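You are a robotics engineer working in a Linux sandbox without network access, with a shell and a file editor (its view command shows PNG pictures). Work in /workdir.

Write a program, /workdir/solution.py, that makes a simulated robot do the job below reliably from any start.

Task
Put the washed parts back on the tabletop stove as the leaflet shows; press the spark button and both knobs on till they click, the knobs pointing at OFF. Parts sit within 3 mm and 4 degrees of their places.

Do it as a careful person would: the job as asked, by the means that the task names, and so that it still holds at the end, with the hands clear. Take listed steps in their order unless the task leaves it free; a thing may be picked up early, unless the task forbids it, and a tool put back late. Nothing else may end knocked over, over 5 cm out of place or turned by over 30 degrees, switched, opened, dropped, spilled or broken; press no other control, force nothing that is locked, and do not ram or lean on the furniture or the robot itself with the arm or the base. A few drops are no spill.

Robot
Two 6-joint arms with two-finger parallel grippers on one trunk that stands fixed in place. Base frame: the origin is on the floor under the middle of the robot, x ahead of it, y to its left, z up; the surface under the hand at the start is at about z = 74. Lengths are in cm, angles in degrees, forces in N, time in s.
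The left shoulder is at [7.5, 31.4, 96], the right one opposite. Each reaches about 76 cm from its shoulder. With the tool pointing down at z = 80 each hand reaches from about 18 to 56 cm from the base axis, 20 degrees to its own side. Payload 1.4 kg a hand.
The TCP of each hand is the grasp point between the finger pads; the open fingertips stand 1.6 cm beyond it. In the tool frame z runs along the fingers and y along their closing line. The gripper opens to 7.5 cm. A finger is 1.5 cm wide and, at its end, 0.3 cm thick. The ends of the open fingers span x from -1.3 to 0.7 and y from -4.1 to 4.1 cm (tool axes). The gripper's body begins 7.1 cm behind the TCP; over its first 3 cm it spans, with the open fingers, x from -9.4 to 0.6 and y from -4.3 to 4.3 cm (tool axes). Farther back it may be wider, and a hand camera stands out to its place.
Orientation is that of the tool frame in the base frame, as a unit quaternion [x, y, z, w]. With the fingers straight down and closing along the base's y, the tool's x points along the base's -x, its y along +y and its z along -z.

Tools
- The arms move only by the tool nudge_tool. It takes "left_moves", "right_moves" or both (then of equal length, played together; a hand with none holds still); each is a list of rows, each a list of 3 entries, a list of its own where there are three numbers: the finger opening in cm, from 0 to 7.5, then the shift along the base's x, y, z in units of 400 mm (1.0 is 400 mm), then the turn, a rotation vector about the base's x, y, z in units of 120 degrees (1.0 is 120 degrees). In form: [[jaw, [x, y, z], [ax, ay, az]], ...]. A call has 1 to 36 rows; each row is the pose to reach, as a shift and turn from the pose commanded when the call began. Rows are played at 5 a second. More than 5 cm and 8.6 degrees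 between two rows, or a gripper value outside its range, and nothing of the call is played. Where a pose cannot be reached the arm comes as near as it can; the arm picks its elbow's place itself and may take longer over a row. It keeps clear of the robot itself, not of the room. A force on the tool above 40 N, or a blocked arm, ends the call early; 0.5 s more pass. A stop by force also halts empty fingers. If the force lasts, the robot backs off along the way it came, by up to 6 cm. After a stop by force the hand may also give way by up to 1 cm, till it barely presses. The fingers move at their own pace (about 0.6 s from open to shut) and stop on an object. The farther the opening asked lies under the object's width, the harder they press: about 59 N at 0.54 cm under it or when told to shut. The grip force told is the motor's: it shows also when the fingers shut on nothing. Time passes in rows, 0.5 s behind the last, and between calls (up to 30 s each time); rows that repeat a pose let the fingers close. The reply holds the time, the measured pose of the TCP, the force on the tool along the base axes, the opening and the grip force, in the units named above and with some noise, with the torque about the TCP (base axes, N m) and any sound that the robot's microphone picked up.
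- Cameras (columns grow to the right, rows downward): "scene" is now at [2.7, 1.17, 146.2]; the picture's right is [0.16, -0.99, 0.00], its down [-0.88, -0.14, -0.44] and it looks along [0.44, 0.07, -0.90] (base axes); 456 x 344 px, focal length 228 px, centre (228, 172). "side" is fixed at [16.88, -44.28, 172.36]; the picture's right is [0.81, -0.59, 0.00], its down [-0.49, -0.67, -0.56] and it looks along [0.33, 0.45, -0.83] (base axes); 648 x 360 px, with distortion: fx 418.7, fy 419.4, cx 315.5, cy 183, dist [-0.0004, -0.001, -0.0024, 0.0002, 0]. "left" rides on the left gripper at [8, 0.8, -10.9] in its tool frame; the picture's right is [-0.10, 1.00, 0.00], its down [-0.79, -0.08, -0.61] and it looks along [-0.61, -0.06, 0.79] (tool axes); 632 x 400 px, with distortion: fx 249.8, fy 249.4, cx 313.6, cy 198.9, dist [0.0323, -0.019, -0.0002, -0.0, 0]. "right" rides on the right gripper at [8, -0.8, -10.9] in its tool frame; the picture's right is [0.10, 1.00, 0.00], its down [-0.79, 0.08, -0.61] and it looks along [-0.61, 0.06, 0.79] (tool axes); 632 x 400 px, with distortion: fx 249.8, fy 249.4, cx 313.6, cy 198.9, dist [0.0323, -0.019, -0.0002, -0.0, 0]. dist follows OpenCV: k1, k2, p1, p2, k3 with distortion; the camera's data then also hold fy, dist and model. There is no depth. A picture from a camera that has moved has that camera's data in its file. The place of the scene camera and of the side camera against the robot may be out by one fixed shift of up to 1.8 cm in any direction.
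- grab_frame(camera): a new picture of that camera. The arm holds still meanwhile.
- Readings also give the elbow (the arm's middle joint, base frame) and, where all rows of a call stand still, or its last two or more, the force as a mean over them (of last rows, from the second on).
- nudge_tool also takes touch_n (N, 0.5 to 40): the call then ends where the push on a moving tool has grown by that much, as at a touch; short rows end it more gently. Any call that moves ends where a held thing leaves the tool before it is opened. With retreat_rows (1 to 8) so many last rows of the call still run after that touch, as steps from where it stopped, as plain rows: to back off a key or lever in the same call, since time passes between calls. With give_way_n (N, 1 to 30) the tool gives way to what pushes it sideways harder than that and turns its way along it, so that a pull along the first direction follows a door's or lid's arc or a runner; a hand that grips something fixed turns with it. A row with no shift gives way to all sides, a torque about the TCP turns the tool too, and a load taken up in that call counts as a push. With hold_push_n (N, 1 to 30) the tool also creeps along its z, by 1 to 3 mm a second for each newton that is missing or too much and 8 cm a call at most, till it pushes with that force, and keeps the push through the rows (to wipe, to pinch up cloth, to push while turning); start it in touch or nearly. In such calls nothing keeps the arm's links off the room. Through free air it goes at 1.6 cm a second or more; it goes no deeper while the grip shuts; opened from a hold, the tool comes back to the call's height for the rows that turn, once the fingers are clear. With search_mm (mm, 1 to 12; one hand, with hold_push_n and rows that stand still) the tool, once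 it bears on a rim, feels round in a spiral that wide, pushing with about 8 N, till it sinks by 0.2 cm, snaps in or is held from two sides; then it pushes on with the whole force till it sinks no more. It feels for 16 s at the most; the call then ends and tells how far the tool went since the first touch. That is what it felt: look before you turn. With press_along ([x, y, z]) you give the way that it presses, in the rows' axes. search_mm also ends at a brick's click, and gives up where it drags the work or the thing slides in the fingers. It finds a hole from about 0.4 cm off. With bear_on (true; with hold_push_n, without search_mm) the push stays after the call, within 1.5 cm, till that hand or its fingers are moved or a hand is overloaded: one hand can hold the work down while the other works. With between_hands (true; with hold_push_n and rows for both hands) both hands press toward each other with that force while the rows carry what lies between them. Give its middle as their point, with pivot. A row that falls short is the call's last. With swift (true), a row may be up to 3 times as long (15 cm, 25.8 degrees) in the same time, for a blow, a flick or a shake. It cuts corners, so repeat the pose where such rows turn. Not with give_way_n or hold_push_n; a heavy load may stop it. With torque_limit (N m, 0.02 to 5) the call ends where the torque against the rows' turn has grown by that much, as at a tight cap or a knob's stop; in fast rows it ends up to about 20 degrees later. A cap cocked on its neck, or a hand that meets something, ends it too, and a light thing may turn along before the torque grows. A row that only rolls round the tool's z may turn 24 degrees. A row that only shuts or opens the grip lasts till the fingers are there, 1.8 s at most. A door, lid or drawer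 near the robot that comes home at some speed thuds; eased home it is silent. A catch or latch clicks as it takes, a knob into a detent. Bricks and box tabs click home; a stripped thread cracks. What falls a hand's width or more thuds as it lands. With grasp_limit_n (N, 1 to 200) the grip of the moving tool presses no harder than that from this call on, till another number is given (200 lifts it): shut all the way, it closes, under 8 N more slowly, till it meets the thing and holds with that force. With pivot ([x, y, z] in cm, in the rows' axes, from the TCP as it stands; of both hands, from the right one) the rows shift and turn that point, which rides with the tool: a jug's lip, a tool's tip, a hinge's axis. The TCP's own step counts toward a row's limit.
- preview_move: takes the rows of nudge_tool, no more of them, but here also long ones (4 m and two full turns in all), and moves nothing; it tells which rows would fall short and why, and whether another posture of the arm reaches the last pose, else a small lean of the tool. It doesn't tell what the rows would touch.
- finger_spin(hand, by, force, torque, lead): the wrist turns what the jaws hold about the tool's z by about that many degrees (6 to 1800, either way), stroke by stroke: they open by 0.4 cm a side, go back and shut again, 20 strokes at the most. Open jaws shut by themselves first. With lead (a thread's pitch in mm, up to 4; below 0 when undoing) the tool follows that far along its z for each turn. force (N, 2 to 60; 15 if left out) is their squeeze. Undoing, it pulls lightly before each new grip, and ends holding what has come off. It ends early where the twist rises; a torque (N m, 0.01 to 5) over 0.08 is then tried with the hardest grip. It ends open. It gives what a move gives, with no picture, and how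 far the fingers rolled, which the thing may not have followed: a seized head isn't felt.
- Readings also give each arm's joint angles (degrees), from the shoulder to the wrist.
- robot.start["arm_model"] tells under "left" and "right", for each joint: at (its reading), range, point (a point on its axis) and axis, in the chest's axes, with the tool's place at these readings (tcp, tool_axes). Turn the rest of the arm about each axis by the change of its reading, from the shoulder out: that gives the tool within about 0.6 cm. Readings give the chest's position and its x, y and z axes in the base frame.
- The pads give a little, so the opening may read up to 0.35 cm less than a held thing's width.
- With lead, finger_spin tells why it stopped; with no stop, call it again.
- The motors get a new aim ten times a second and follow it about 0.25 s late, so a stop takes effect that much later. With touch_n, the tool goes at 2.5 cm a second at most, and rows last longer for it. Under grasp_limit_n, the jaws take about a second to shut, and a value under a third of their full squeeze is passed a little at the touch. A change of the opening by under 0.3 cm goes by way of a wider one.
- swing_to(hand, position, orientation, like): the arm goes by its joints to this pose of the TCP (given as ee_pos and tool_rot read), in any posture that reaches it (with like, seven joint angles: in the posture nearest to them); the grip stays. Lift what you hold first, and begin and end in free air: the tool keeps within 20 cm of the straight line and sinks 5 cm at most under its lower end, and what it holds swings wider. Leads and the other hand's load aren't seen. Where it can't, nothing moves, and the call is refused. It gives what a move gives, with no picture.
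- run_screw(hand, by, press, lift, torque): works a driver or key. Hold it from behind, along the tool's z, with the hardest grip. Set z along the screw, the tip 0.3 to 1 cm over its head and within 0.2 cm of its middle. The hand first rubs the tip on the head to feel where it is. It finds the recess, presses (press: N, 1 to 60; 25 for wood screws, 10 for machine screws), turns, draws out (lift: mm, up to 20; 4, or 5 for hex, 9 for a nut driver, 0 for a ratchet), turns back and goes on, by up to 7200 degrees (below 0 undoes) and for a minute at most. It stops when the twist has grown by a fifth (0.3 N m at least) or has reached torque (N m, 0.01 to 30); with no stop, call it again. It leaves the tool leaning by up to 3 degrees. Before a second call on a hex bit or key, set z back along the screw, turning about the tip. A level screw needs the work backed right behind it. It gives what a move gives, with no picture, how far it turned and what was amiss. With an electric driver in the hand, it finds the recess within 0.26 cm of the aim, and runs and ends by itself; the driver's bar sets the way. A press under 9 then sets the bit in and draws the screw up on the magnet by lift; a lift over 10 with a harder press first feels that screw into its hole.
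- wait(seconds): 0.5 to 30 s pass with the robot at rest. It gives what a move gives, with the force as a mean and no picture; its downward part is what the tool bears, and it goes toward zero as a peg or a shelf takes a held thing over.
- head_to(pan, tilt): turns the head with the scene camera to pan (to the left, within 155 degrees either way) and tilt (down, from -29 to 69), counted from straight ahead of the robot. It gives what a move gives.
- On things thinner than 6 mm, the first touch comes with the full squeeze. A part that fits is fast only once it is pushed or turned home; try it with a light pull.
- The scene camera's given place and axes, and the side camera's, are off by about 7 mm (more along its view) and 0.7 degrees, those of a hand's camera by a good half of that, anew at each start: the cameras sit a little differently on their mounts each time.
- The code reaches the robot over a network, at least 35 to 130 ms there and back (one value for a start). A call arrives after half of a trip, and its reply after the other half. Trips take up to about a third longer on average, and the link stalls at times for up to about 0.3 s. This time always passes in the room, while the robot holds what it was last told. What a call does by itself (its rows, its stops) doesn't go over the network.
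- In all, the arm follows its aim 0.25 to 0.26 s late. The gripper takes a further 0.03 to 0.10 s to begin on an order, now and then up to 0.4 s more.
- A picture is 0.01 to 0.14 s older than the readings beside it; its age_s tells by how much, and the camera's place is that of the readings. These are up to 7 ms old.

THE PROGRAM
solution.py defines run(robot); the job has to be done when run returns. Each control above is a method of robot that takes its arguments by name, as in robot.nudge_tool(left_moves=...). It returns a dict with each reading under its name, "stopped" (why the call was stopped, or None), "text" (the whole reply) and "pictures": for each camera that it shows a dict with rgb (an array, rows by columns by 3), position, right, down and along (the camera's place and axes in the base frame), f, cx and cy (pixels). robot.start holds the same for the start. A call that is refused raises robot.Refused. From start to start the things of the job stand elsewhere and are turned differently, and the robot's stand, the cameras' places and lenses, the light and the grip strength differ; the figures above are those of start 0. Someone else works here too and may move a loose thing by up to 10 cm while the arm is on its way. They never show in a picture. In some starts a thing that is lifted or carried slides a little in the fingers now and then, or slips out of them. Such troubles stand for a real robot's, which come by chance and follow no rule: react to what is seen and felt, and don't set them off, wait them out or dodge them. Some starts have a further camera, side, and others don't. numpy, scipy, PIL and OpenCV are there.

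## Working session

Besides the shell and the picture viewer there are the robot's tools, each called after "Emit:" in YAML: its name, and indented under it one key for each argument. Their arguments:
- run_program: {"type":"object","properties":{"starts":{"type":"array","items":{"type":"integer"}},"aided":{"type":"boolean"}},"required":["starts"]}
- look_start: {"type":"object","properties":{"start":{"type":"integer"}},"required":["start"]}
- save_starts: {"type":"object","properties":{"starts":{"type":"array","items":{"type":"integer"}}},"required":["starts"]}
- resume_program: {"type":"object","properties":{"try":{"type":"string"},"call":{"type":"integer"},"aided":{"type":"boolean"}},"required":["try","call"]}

Start 0 reads:
t: 0.0
left_ee_pos: [22.77, 49.85, 98.79]
left_tool_rot: [-0.001, 1.0, 0.004, -0.001]
left_wrist_force: [0.9, 0.5, 0.5]
left_torque: [0.02, 0.02, 0.02]
left_grip_width: 7.51
left_grip_force: 0.1
left_joint angles: [-42.9, 3.7, 0.0, 99.0, 77.1, 90.4, -42.8]
left_elbow: [8.51, 32.63, 121.99]
right_ee_pos: [28.74, -42.13, 98.92]
right_tool_rot: [0.003, 1.0, -0.005, 0.001]
right_wrist_force: [0.2, 0.0, -0.3]
right_torque: [0.0, 0.0, 0.0]
right_grip_width: 7.5
right_grip_force: 0.0
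right_joint angles: [-23.9, 5.1, 0.0, 97.1, 77.4, 90.5, -23.6]
right_elbow: [10.03, -31.82, 122.22]
chest position: [-0.0, -0.02, 95.98]
chest axes: [[1.0, 0.0004, 0.0], [-0.0004, 1.0, 0.0], [0.0, 0.0, 1.0]]
head pan, tilt: [9.1, 63.6]
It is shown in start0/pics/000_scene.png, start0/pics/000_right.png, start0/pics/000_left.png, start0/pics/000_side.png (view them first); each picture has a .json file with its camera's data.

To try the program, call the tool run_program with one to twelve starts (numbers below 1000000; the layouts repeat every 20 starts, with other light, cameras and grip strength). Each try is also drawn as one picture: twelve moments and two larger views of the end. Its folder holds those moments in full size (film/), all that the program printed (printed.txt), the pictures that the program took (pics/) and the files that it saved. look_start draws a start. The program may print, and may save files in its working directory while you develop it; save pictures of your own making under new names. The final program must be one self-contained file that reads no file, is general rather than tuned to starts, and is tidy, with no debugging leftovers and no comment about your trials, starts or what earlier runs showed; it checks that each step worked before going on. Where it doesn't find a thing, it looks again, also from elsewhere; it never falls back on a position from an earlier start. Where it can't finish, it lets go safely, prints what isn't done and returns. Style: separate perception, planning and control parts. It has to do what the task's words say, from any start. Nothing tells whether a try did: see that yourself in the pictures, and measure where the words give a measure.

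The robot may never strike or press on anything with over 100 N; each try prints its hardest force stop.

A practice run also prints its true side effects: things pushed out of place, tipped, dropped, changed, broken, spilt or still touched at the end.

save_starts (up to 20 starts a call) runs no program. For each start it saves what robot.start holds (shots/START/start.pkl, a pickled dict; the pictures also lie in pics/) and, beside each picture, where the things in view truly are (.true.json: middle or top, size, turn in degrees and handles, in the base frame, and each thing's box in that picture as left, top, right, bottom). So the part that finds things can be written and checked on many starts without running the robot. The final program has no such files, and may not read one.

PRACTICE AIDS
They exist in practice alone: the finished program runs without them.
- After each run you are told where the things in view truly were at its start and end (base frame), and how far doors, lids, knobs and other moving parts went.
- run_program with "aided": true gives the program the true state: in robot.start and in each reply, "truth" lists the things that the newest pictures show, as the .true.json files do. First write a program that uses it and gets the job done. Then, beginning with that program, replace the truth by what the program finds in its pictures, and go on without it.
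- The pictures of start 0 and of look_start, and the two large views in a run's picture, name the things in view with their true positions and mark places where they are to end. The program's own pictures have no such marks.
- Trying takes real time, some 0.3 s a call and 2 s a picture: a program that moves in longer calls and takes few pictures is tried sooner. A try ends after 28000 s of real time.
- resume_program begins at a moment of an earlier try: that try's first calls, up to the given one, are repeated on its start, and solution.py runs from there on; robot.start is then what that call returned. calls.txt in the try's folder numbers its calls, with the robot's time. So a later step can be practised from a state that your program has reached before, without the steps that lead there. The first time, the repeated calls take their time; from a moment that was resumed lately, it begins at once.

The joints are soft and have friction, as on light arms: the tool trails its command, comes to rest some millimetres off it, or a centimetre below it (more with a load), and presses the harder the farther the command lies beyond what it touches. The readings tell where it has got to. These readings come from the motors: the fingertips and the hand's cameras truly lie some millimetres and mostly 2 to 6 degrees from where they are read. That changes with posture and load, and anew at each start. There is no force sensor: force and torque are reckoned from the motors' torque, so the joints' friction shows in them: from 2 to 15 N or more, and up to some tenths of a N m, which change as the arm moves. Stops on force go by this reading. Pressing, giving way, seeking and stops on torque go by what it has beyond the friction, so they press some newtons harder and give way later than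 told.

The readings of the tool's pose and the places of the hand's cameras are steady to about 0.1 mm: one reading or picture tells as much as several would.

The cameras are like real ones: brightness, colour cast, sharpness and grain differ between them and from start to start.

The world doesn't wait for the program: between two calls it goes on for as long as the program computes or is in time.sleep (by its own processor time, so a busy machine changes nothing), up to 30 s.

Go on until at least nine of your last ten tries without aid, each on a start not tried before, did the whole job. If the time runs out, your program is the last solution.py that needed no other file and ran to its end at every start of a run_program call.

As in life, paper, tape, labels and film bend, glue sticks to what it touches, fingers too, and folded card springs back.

```bash
cd /workdir; ls -laR . | head -60; cat start0/pics/*.json; nproc; free -g; python3 -c "import cv2, scipy, numpy; print(cv2.__version__, scipy.__version__, numpy.__version__)"; python3 --version
```

```text
.:
total 16
drwxr-xr-x  4 agent agent 4096 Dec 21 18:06 .
drwxr-xr-x 22 root  root  4096 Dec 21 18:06 ..
drwxr-xr-x  2 agent agent 4096 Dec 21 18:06 pics
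drwxr-xr-x  3 agent agent 4096 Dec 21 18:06 start0

./pics:
total 8
drwxr-xr-x 2 agent agent 4096 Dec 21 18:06 .
drwxr-xr-x 4 agent agent 4096 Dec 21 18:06 ..

./start0:
total 12
drwxr-xr-x 3 agent agent 4096 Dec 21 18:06 .
drwxr-xr-x 4 agent agent 4096 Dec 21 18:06 ..
drwxr-xr-x 2 agent agent 4096 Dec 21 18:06 pics

./start0/pics:
total 1216
drwxr-xr-x 2 agent agent   4096 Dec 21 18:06 .
drwxr-xr-x 3 agent agent   4096 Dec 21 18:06 ..
-rw-r--r-- 1 agent agent    273 Jan  1  1970 000_left.json
-rw-r--r-- 1 agent agent 308107 Jan  1  1970 000_left.png
-rw-r--r-- 1 agent agent    267 Jan  1  1970 000_right.json
-rw-r--r-- 1 agent agent 332547 Jan  1  1970 000_right.png
-rw-r--r-- 1 agent agent    190 Jan  1  1970 000_scene.json
-rw-r--r-- 1 agent agent 237237 Jan  1  1970 000_scene.png
-rw-r--r-- 1 agent agent    275 Jan  1  1970 000_side.json
-rw-r--r-- 1 agent agent 334643 Jan  1  1970 000_side.png
{"position": [14.77, 50.57, 109.87], "right": [0.0949, 0.9954, 0.0084], "down": [0.7881, -0.0803, 0.6103], "along": [0.6082, -0.0513, -0.7921], "f": 249.8, "cx": 313.6, "cy": 198.9, "fy": 249.4, "dist": [0.0323, -0.019, -0.0002, -0.0, 0], "model": "radial", "age_s": 0.041}{"position": [20.7, -42.69, 109.73], "right": [-0.0935, 0.9956, -0.01], "down": [0.786, 0.0799, 0.6129], "along": [0.611, 0.0494, -0.79], "f": 249.8, "cx": 313.6, "cy": 198.9, "fy": 249.4, "dist": [0.0323, -0.019, -0.0002, -0.0, 0], "model": "radial", "age_s": 0.055}{"position": [2.7, 1.17, 146.2], "right": [0.1586, -0.9873, 0.0], "down": [-0.8847, -0.1421, -0.444], "along": [0.4384, 0.0704, -0.896], "f": 228.3, "cx": 228.0, "cy": 172.0, "age_s": 0.028}{"position": [16.88, -44.28, 172.36], "right": [0.8094, -0.5872, 0.0], "down": [-0.486, -0.6699, -0.5613], "along": [0.3296, 0.4543, -0.8276], "f": 418.7, "cx":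 315.5, "cy": 183.0, "fy": 419.4, "dist": [-0.0004, -0.001, -0.0024, 0.0002, 0], "model": "radial", "age_s": 0.108}2
               total        used        free      shared  buff/cache   available
Mem:               3           0           3           0           0           3
Swap:              0           0           0
4.12.0 1.16.1 2.3.5
Python 3.13.15
```

View /workdir/start0/pics/000_scene.png

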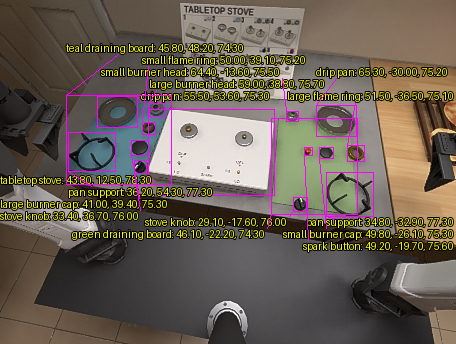

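View /workdir/start0/pics/000_right.png

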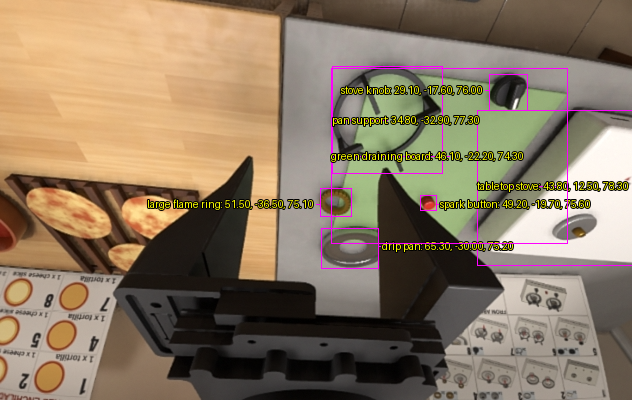

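View /workdir/start0/pics/000_left.png

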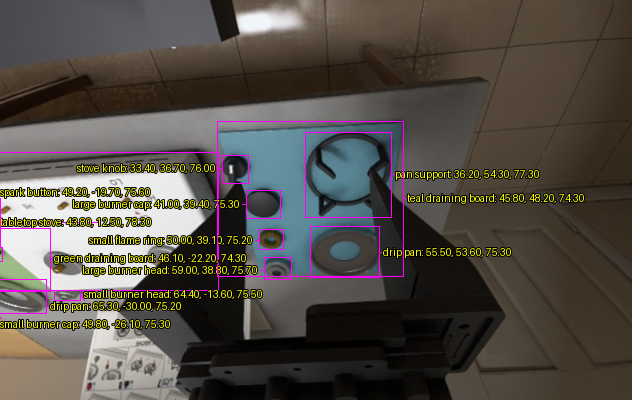

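View /workdir/start0/pics/000_side.png

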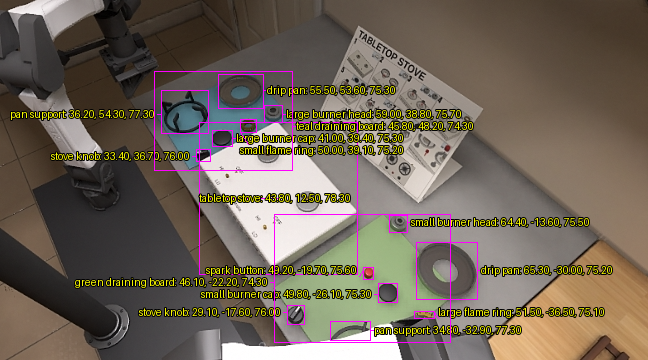

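Emit:
save_starts:
  starts: [0,1,2,3,4,5,6,7,8,9,10,11,12,13,14,15,16,17,18,19]

```text
shots/0: start.pkl, pics/000_scene.true.json, pics/000_right.true.json, pics/000_left.true.json, pics/000_side.true.json
shots/1: start.pkl, pics/000_scene.true.json, pics/000_right.true.json, pics/000_left.true.json, pics/000_side.true.json
shots/2: start.pkl, pics/000_scene.true.json, pics/000_right.true.json, pics/000_left.true.json, pics/000_side.true.json
shots/3: start.pkl, pics/000_scene.true.json, pics/000_right.true.json, pics/000_left.true.json, pics/000_side.true.json
shots/4: start.pkl, pics/000_scene.true.json, pics/000_right.true.json, pics/000_left.true.json, pics/000_side.true.json
shots/5: start.pkl, pics/000_scene.true.json, pics/000_right.true.json, pics/000_left.true.json, pics/000_side.true.json
shots/6: start.pkl, pics/000_scene.true.json, pics/000_right.true.json, pics/000_left.true.json, pics/000_side.true.json
shots/7: start.pkl, pics/000_scene.true.json, pics/000_right.true.json, pics/000_left.true.json, pics/000_side.true.json
shots/8: start.pkl, pics/000_scene.true.json, pics/000_right.true.json, pics/000_left.true.json, pics/000_side.true.json
shots/9: start.pkl, pics/000_scene.true.json, pics/000_right.true.json, pics/000_left.true.json, pics/000_side.true.json
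shots/10: start.pkl, pics/000_scene.true.json, pics/000_right.true.json, pics/000_left.true.json, pics/000_side.true.json
shots/11: start.pkl, pics/000_scene.true.json, pics/000_right.true.json, pics/000_left.true.json, pics/000_side.true.json
shots/12: start.pkl, pics/000_scene.true.json, pics/000_right.true.json, pics/000_left.true.json, pics/000_side.true.json
shots/13: start.pkl, pics/000_scene.true.json, pics/000_right.true.json, pics/000_left.true.json, pics/000_side.true.json
shots/14: start.pkl, pics/000_scene.true.json, pics/000_right.true.json, pics/000_left.true.json, pics/000_side.true.json
shots/15: start.pkl, pics/000_scene.true.json, pics/000_right.true.json, pics/000_left.true.json, pics/000_side.true.json
shots/16: start.pkl, pics/000_scene.true.json, pics/000_right.true.json, pics/000_left.true.json, pics/000_side.true.json
shots/17: start.pkl, pics/000_scene.true.json, pics/000_right.true.json, pics/000_left.true.json, pics/000_side.true.json
shots/18: start.pkl, pics/000_scene.true.json, pics/000_right.true.json, pics/000_left.true.json, pics/000_side.true.json
shots/19: start.pkl, pics/000_scene.true.json, pics/000_right.true.json, pics/000_left.true.json, pics/000_side.true.json
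```

```bash
cd /workdir; ls -la shots/0 shots/0/pics; cat shots/0/pics/000_scene.true.json; python3 -c "
import pickle
s=pickle.load(open('shots/0/start.pkl','rb'))
for k,v in s.items():
    if k=='pictures':
        for c,p in v.items():
            print(c,{kk:(vv if kk!='rgb' else vv.shape) for kk,vv in p.items()})
    else: print(k,repr(v))
"; pip list 2>/dev/null
```

```text
shots/0:
total 2644
drwxr-xr-x  3 agent agent    4096 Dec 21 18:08 .
drwxr-xr-x 22 agent agent    4096 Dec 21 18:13 ..
drwxr-xr-x  2 agent agent    4096 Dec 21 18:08 pics
-rw-r--r--  1 agent agent 2692653 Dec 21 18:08 start.pkl

shots/0/pics:
total 1184
drwxr-xr-x 2 agent agent   4096 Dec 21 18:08 .
drwxr-xr-x 3 agent agent   4096 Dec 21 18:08 ..
-rw-r--r-- 1 agent agent    273 Jan  1  1970 000_left.json
-rw-r--r-- 1 agent agent 297953 Jan  1  1970 000_left.png
-rw-r--r-- 1 agent agent   2594 Jan  1  1970 000_left.true.json
-rw-r--r-- 1 agent agent    267 Jan  1  1970 000_right.json
-rw-r--r-- 1 agent agent 331117 Jan  1  1970 000_right.png
-rw-r--r-- 1 agent agent   2423 Jan  1  1970 000_right.true.json
-rw-r--r-- 1 agent agent    190 Jan  1  1970 000_scene.json
-rw-r--r-- 1 agent agent 218780 Jan  1  1970 000_scene.png
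-rw-r--r-- 1 agent agent   2682 Jan  1  1970 000_scene.true.json
-rw-r--r-- 1 agent agent    275 Jan  1  1970 000_side.json
-rw-r--r-- 1 agent agent 317880 Jan  1  1970 000_side.png
-rw-r--r-- 1 agent agent   2684 Jan  1  1970 000_side.true.json
{"time_s": 0.0, "things": [{"name": "tabletop stove", "centre": [43.8, 12.5, 78.3], "size": [38.0, 27.3, 8.7], "yaw": -90.0, "tilt": 0, "foot_top_z": [74.0, 82.7], "box": [148, 109, 274, 195]}, {"name": "drip pan", "centre": [55.5, 53.6, 75.3], "size": [14.6, 14.6, 1.4], "yaw": -92.0, "tilt": 0, "foot_top_z": [74.6, 76.0], "box": [97, 96, 137, 127]}, {"name": "pan support", "centre": [36.2, 54.3, 77.3], "size": [13.5, 13.5, 5.4], "yaw": -92.0, "tilt": 0, "foot_top_z": [74.6, 80.0], "box": [68, 132, 115, 171]}, {"name": "large burner head", "centre": [59.0, 38.8, 75.7], "size": [5.6, 5.6, 2.2], "yaw": -92.0, "tilt": 0, "foot_top_z": [74.6, 76.8], "box": [149, 103, 164, 116]}, {"name": "large flame ring", "centre": [51.5, -36.5, 75.1], "size": [5.8, 5.8, 1.3], "yaw": 146.0, "tilt": 10, "foot_top_z": [73.8, 76.4], "box": [347, 145, 364, 161]}, {"name": "large burner cap", "centre": [41.0, 39.4, 75.3], "size": [5.8, 5.8, 1.4], "yaw": -92.0, "tilt": 0, "foot_top_z": [74.6, 76.0], "box": [131, 140, 148, 155]}, {"name": "drip pan", "centre": [65.3, -30.0, 75.2], "size": [14.6, 14.6, 1.4], "yaw": -91.0, "tilt": 4, "foot_top_z": [74.0, 76.4], "box": [316, 105, 356, 136]}, {"name": "pan support", "centre": [34.8, -32.9, 77.3], "size": [13.5, 13.5, 5.4], "yaw": 81.0, "tilt": 0, "foot_top_z": [74.6, 80.0], "box": [326, 172, 373, 216]}, {"name": "small burner head", "centre": [64.4, -13.6, 75.5], "size": [4.3, 4.3, 2.2], "yaw": 126.0, "tilt": 13, "foot_top_z": [73.8, 77.3], "box": [286, 111, 298, 121]}, {"name": "small flame ring", "centre":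 [50.0, 39.1, 75.2], "size": [4.5, 4.5, 1.3], "yaw": -92.0, "tilt": 0, "foot_top_z": [74.6, 75.9], "box": [142, 122, 155, 134]}, {"name": "small burner cap", "centre": [49.8, -26.1, 75.3], "size": [4.5, 4.5, 1.4], "yaw": -145.0, "tilt": 0, "foot_top_z": [74.6, 76.0], "box": [319, 147, 333, 158]}, {"name": "stove knob", "centre": [33.4, 36.7, 76.0], "size": [3.8, 3.8, 2.8], "yaw": 76.0, "tilt": 0, "foot_top_z": [74.6, 77.4], "box": [134, 160, 146, 173]}, {"name": "stove knob", "centre": [29.1, -17.6, 76.0], "size": [3.8, 3.8, 2.8], "yaw": -71.0, "tilt": 0, "foot_top_z": [74.6, 77.4], "box": [293, 197, 307, 211]}, {"name": "spark button", "centre": [49.2, -19.7, 75.6], "size": [2.2, 2.2, 2.0], "yaw": -35.0, "tilt": 0, "foot_top_z": [74.6, 76.6], "box": [304, 147, 312, 155]}, {"name": "teal draining board", "centre": [45.8, 48.2, 74.3], "size": [27.0, 35.0, 0.6], "yaw": -92.0, "tilt": 0, "foot_top_z": [74.0, 74.6], "box": [66, 95, 171, 184]}, {"name": "green draining board", "centre": [46.1, -22.2, 74.3], "size": [27.0, 35.0, 0.6], "yaw": -90.0, "tilt": 0, "foot_top_z": [74.0, 74.6], "box": [271, 118, 357, 214]}]}stopped None
text 't: 0.0\nleft_ee_pos: [22.77, 49.85, 98.79]\nleft_tool_rot: [-0.001, 1.0, 0.004, -0.001]\nleft_wrist_force: [0.9, 0.5, 0.5]\nleft_torque: [0.02, 0.02, 0.02]\nleft_grip_width: 7.51\nleft_grip_force: 0.1\nleft_joint angles: [-42.9, 3.7, 0.0, 99.0, 77.1, 90.4, -42.8]\nleft_elbow: [8.51, 32.63, 121.99]\nright_ee_pos: [28.74, -42.13, 98.92]\nright_tool_rot: [0.003, 1.0, -0.005, 0.001]\nright_wrist_force: [0.2, 0.0, -0.3]\nright_torque: [0.0, 0.0, 0.0]\nright_grip_width: 7.5\nright_grip_force: 0.0\nright_joint angles: [-23.9, 5.1, 0.0, 97.1, 77.4, 90.5, -23.6]\nright_elbow: [10.03, -31.82, 122.22]\nchest position: [-0.0, -0.02, 95.98]\nchest axes: [[1.0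, 0.0004, 0.0], [-0.0004, 1.0, 0.0], [0.0, 0.0, 1.0]]\nhead pan, tilt: [9.1, 63.6]'
t 0.0
left_ee_pos [22.77, 49.85, 98.79]
left_tool_rot [-0.001, 1.0, 0.004, -0.001]
left_wrist_force [0.9, 0.5, 0.5]
left_torque [0.02, 0.02, 0.02]
left_grip_width 7.51
left_grip_force 0.1
left_joint angles [-42.9, 3.7, 0.0, 99.0, 77.1, 90.4, -42.8]
left_elbow [8.51, 32.63, 121.99]
right_ee_pos [28.74, -42.13, 98.92]
right_tool_rot [0.003, 1.0, -0.005, 0.001]
right_wrist_force [0.2, 0.0, -0.3]
right_torque [0.0, 0.0, 0.0]
right_grip_width 7.5
right_grip_force 0.0
right_joint angles [-23.9, 5.1, 0.0, 97.1, 77.4, 90.5, -23.6]
right_elbow [10.03, -31.82, 122.22]
chest position [-0.0, -0.02, 95.98]
chest axes [[1.0, 0.0004, 0.0], [-0.0004, 1.0, 0.0], [0.0, 0.0, 1.0]]
head pan, tilt [9.1, 63.6]
scene {'position': array([  2.7 ,   1.17, 146.2 ]), 'right': array([ 0.1586, -0.9873,  0.    ]), 'down': array([-0.8847, -0.1421, -0.444 ]), 'along': array([ 0.4384,  0.0704, -0.896 ]), 'f': 228.3, 'cx': 228.0, 'cy': 172.0, 'age_s': 0.028, 'rgb': (344, 456, 3)}
right {'position': array([ 20.7 , -42.69, 109.73]), 'right': array([-0.0935,  0.9956, -0.01  ]), 'down': array([0.786 , 0.0799, 0.6129]), 'along': array([ 0.611 ,  0.0494, -0.79  ]), 'f': 249.8, 'cx': 313.6, 'cy': 198.9, 'fy': 249.4, 'dist': array([ 0.0323, -0.019 , -0.0002, -0.    ,  0.    ]), 'model': 'radial', 'age_s': 0.055, 'rgb': (400, 632, 3)}
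left {'position': array([ 14.77,  50.57, 109.87]), 'right': array([0.0949, 0.9954, 0.0084]), 'down': array([ 0.7881, -0.0803,  0.6103]), 'along': array([ 0.6082, -0.0513, -0.7921]), 'f': 249.8, 'cx': 313.6, 'cy': 198.9, 'fy': 249.4, 'dist': array([ 0.0323, -0.019 , -0.0002, -0.    ,  0.    ]), 'model': 'radial', 'age_s': 0.041, 'rgb': (400, 632, 3)}
side {'position': array([ 16.88, -44.28, 172.36]), 'right': array([ 0.8094, -0.5872,  0.    ]), 'down': array([-0.486 , -0.6699, -0.5613]), 'along': array([ 0.3296,  0.4543, -0.8276]), 'f': 418.7, 'cx': 315.5, 'cy': 183.0, 'fy': 419.4, 'dist': array([-0.0004, -0.001 , -0.0024,  0.0002,  0.    ]), 'model': 'radial', 'age_s': 0.108, 'rgb': (360, 648, 3)}
arm_model {'left': {'at': [-42.92, 3.69, 0.0, 99.01, 77.05, 90.4, -42.82], 'range': [[-148.0, 173.0], [-88.0, 118.0], [0.0, 0.0], [2.0, 175.0], [-88.0, 88.0], [2.0, 178.0], [-118.0, 118.0]], 'point': [[6.0, 30.0, -4.09], [7.47, 31.36, 0.0], [7.47, 31.36, 0.0], [8.71, 32.52, 26.35], [27.18, 49.69, 26.81], [30.09, 52.4, 19.43], [27.2, 49.74, 15.88]], 'axis': [[0.0, 0.0, -1.0], [-0.6809, 0.7323, 0.0], [0.0, 0.0, 0.0], [-0.6809, 0.7323, 0.0], [-0.6809, 0.7323, 0.0], [0.7323, 0.6809, 0.0043], [0.0016, -0.0081, 1.0]], 'slides': [False, False, False, False, False, False, False], 'tcp': [22.77, 49.84, 2.79], 'tool_axes': [[-1.0, -0.0017, 0.0016], [-0.0017, 1.0, 0.0081], [-0.0016, 0.0081, -1.0]]}, 'right': {'at': [-23.88, 5.15, 0.0, 97.12, 77.4, 90.5, -23.6], 'range': [[-148.0, 173.0], [-88.0, 118.0], [0.0, 0.0], [2.0, 175.0], [-88.0, 88.0], [2.0, 178.0], [-118.0, 118.0]], 'point': [[6.0, -30.0, -4.09], [7.83, -30.81, 0.0], [7.83, -30.81, 0.0], [9.99, -31.77, 26.29], [33.05, -41.97, 26.95], [36.7, -43.59, 19.58], [33.1, -42.03, 16.02]], 'axis': [[0.0, 0.0, 1.0], [0.4048, 0.9144, 0.0], [0.0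, 0.0, 0.0], [0.4048, 0.9144, 0.0], [0.4048, 0.9144, 0.0], [-0.9144, 0.4048, -0.0058], [0.0018, -0.0104, -0.9999]], 'slides': [False, False, False, False, False, False, False], 'tcp': [28.72, -42.14, 2.91], 'tool_axes': [[-1.0, 0.0049, -0.0018], [0.0049, 0.9999, -0.0104], [0.0018, -0.0104, -0.9999]]}}
```

View /workdir/v/a.png

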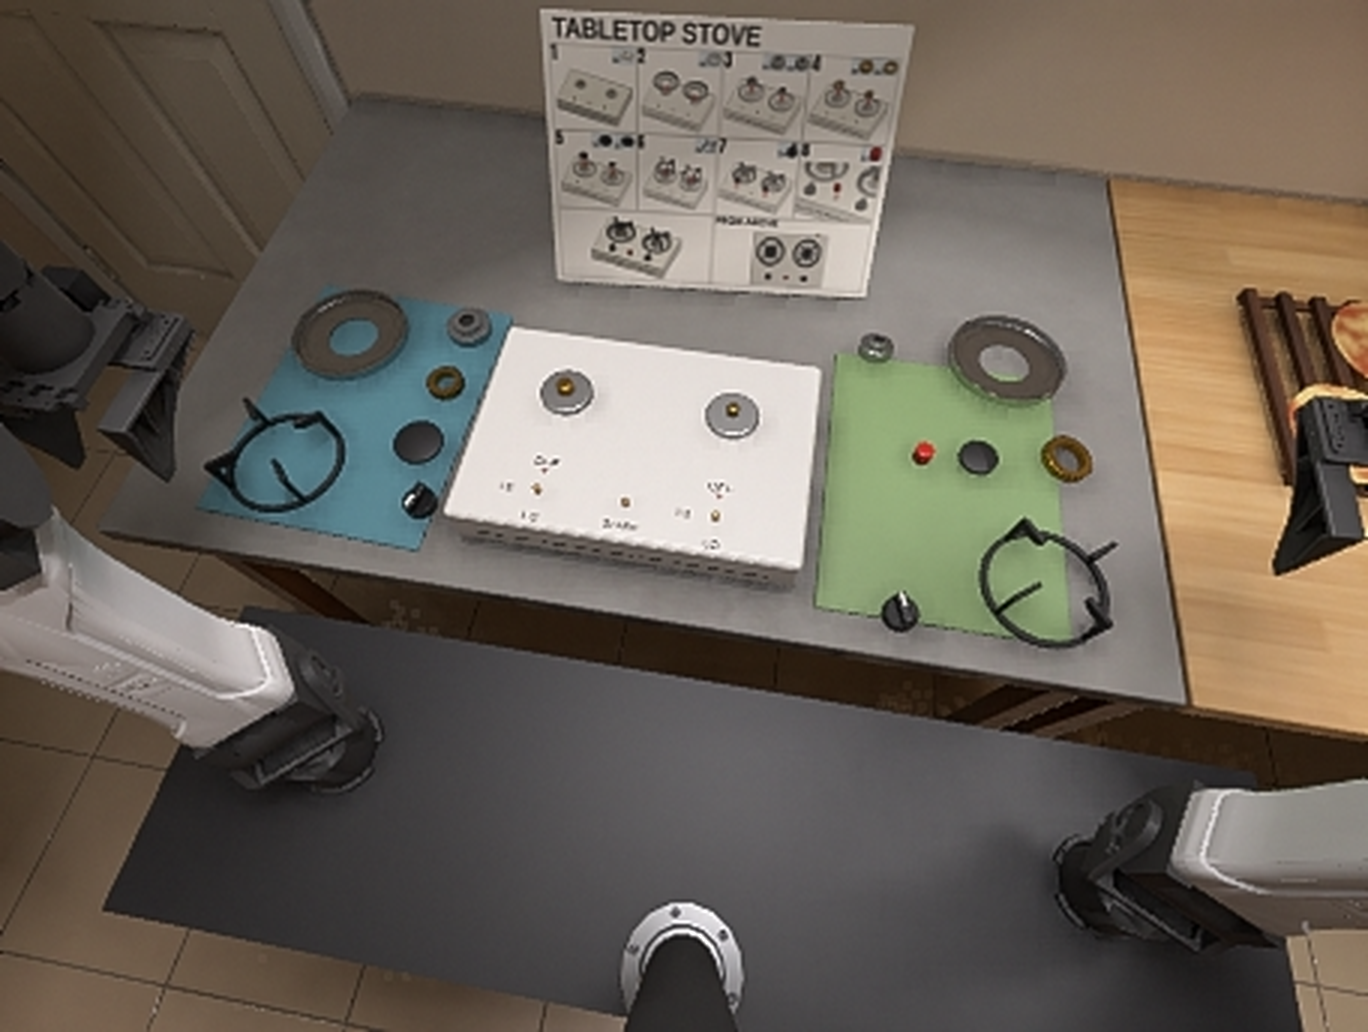

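View /workdir/v/b.png

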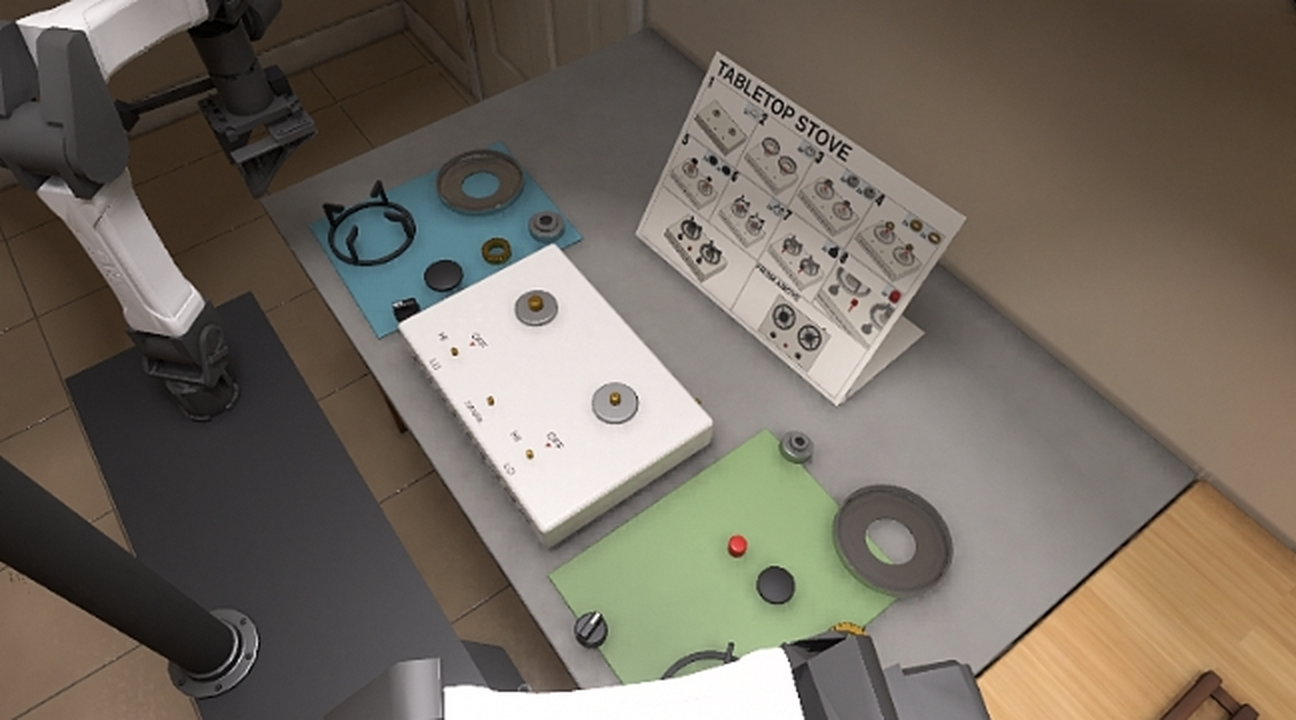

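```bash
cd /workdir; python3 -c "
from PIL import Image
import numpy as np
for g in range(4):
    ims=[Image.open(f'shots/{i}/pics/000_scene.png') for i in range(g*5,g*5+5)]
    print([i.size for i in ims])
for g in range(4):
    W=Image.new('RGB',(1824,1500))
    for k,i in enumerate(range(g*6,min(20,g*6+6))):
        im=Image.open(f'shots/{i}/pics/000_scene.png')
        im=im.resize((im.width*2,im.height*2),Image.LANCZOS).crop((0,0,912,500))
        W.paste(im,((k%2)*912,(k//2)*500))
    W.save(f'v/m{g}.png')
"
python3 - <<'E'
import json,pickle
for i in range(20):
    t=json.load(open(f'/workdir/shots/{i}/pics/000_scene.true.json'))['things']
    s=pickle.load(open(f'/workdir/shots/{i}/start.pkl','rb'))
    print(i,list(s['pictures']),s['head pan, tilt'],s['pictures']['scene']['position'],s['pictures']['scene']['f'],s['left_ee_pos'],s['right_ee_pos'],s['chest position'])
    for x in t: print('   ',x['name'],x['centre'],x['size'],x['yaw'],x['tilt'])
    if i==3:break
E
```

```text
[(456, 344), (456, 344), (456, 344), (456, 344), (456, 344)]
[(456, 344), (456, 344), (456, 344), (456, 344), (456, 344)]
[(456, 344), (456, 344), (456, 344), (456, 344), (456, 344)]
[(456, 344), (456, 344), (456, 344), (456, 344), (456, 344)]
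0 ['scene', 'right', 'left', 'side'] [9.1, 63.6] [  2.7    1.17 146.2 ] 228.3 [22.77, 49.85, 98.79] [28.74, -42.13, 98.92] [-0.0, -0.02, 95.98]
    tabletop stove [43.8, 12.5, 78.3] [38.0, 27.3, 8.7] -90.0 0
    drip pan [55.5, 53.6, 75.3] [14.6, 14.6, 1.4] -92.0 0
    pan support [36.2, 54.3, 77.3] [13.5, 13.5, 5.4] -92.0 0
    large burner head [59.0, 38.8, 75.7] [5.6, 5.6, 2.2] -92.0 0
    large flame ring [51.5, -36.5, 75.1] [5.8, 5.8, 1.3] 146.0 10
    large burner cap [41.0, 39.4, 75.3] [5.8, 5.8, 1.4] -92.0 0
    drip pan [65.3, -30.0, 75.2] [14.6, 14.6, 1.4] -91.0 4
    pan support [34.8, -32.9, 77.3] [13.5, 13.5, 5.4] 81.0 0
    small burner head [64.4, -13.6, 75.5] [4.3, 4.3, 2.2] 126.0 13
    small flame ring [50.0, 39.1, 75.2] [4.5, 4.5, 1.3] -92.0 0
    small burner cap [49.8, -26.1, 75.3] [4.5, 4.5, 1.4] -145.0 0
    stove knob [33.4, 36.7, 76.0] [3.8, 3.8, 2.8] 76.0 0
    stove knob [29.1, -17.6, 76.0] [3.8, 3.8, 2.8] -71.0 0
    spark button [49.2, -19.7, 75.6] [2.2, 2.2, 2.0] -35.0 0
    teal draining board [45.8, 48.2, 74.3] [27.0, 35.0, 0.6] -92.0 0
    green draining board [46.1, -22.2, 74.3] [27.0, 35.0, 0.6] -90.0 0
1 ['scene', 'right', 'left', 'side'] [5.0, 62.2] [  2.99   0.66 146.38] 201.7 [33.64, 25.03, 98.84] [29.89, -39.38, 98.57] [-0.02, 0.0, 96.0]
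    tabletop stove [40.7, 18.0, 78.3] [38.0, 27.3, 8.7] -90.0 0
    drip pan [51.5, 57.8, 75.3] [14.6, 14.6, 1.4] -91.0 0
    pan support [32.2, 58.0, 77.3] [13.5, 13.5, 5.4] -91.0 0
    large burner head [55.3, 43.1, 75.7] [5.6, 5.6, 2.2] -91.0 0
    large flame ring [67.5, -12.4, 74.6] [5.8, 5.8, 1.3] 30.0 0
    large burner cap [37.3, 43.3, 75.3] [5.8, 5.8, 1.4] -91.0 0
    drip pan [54.5, -30.7, 75.3] [14.6, 14.6, 1.4] -31.0 5
    pan support [30.4, -31.3, 77.3] [13.5, 13.5, 5.4] -16.0 5
    small burner head [52.9, -11.0, 75.7] [4.3, 4.3, 2.2] -109.0 0
    small flame ring [46.3, 43.2, 75.2] [4.5, 4.5, 1.3] -91.0 0
    small burner cap [41.6, -10.6, 75.3] [4.5, 4.5, 1.4] 179.0 0
    stove knob [29.0, 41.9, 76.0] [3.8, 3.8, 2.8] 24.0 0
    stove knob [30.4, -7.1, 76.0] [3.8, 3.8, 2.8] -152.0 0
    spark button [32.5, -12.5, 75.6] [2.2, 2.2, 2.0] -170.0 0
    green draining board [39.7, -17.3, 74.3] [27.0, 35.0, 0.6] -88.0 0
    teal draining board [41.9, 52.2, 74.3] [27.0, 35.0, 0.6] -91.0 0
2 ['scene', 'right', 'left', 'side'] [5.5, 67.0] [  2.2    0.65 145.78] 201.7 [26.05, 46.28, 98.64] [25.98, -45.98, 101.24] [0.0, -0.0, 96.01]
    tabletop stove [45.7, 3.0, 78.3] [38.0, 27.3, 8.7] -90.0 0
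    drip pan [56.6, 43.4, 75.3] [14.6, 14.6, 1.4] -91.0 0
    pan support [37.3, 43.7, 77.3] [13.5, 13.5, 5.4] -91.0 0
    large burner head [60.3, 28.6, 75.7] [5.6, 5.6, 2.2] -91.0 0
    large flame ring [50.6, -23.2, 75.2] [5.8, 5.8, 1.3] -90.0 0
    large burner cap [42.3, 28.9, 75.3] [5.8, 5.8, 1.4] -91.0 0
    drip pan [53.8, -42.3, 75.3] [14.6, 14.6, 1.4] -76.0 0
    pan support [36.3, -37.9, 77.3] [13.5, 13.5, 5.4] -90.0 0
    small burner head [69.5, -27.7, 75.1] [4.3, 4.3, 2.2] 7.0 0
    small flame ring [51.3, 28.8, 75.2] [4.5, 4.5, 1.3] -91.0 0
    small burner cap [40.6, -26.8, 75.3] [4.5, 4.5, 1.4] 33.0 0
    stove knob [30.5, 26.3, 76.0] [3.8, 3.8, 2.8] 70.0 0
    stove knob [29.3, -20.7, 76.0] [3.8, 3.8, 2.8] -30.0 0
    spark button [46.1, -30.4, 75.6] [2.2, 2.2, 2.0] -90.0 0
    teal draining board [47.0, 37.8, 74.3] [27.0, 35.0, 0.6] -91.0 0
    green draining board [46.1, -32.2, 74.3] [27.0, 35.0, 0.6] -90.0 0
3 ['scene', 'right', 'left', 'side'] [13.7, 64.0] [  2.54   1.74 146.16] 218.0 [20.45, 51.56, 98.8] [29.94, -39.58, 98.59] [0.01, 0.01, 95.99]
    tabletop stove [45.7, 18.0, 78.3] [38.0, 27.3, 8.7] -90.0 0
    drip pan [55.6, 58.9, 75.3] [14.6, 14.6, 1.4] -90.0 0
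    pan support [36.3, 58.9, 77.3] [13.5, 13.5, 5.4] -90.0 0
    large burner head [59.6, 44.2, 75.7] [5.6, 5.6, 2.2] -90.0 0
    large flame ring [50.0, -7.3, 75.2] [5.8, 5.8, 1.3] 63.0 0
    large burner cap [41.6, 44.2, 75.3] [5.8, 5.8, 1.4] -90.0 0
    drip pan [54.6, -29.4, 75.3] [14.6, 14.6, 1.4] 91.0 0
    pan support [36.7, -23.4, 77.3] [13.5, 13.5, 5.4] -92.0 0
    small burner head [71.3, -13.2, 75.1] [4.3, 4.3, 2.2] -39.0 0
    small flame ring [50.6, 44.2, 75.2] [4.5, 4.5, 1.3] -90.0 0
    small burner cap [59.6, -8.0, 75.3] [4.5, 4.5, 1.4] -103.0 0
    stove knob [31.5, 45.6, 76.0] [3.8, 3.8, 2.8] 147.0 0
    stove knob [29.7, -7.1, 76.0] [3.8, 3.8, 2.8] -82.0 0
    spark button [41.8, -11.9, 75.6] [2.2, 2.2, 2.0] -178.0 0
    teal draining board [46.1, 53.2, 74.3] [27.0, 35.0, 0.6] -90.0 0
    green draining board [46.7, -18.0, 74.3] [27.0, 35.0, 0.6] -92.0 0
```

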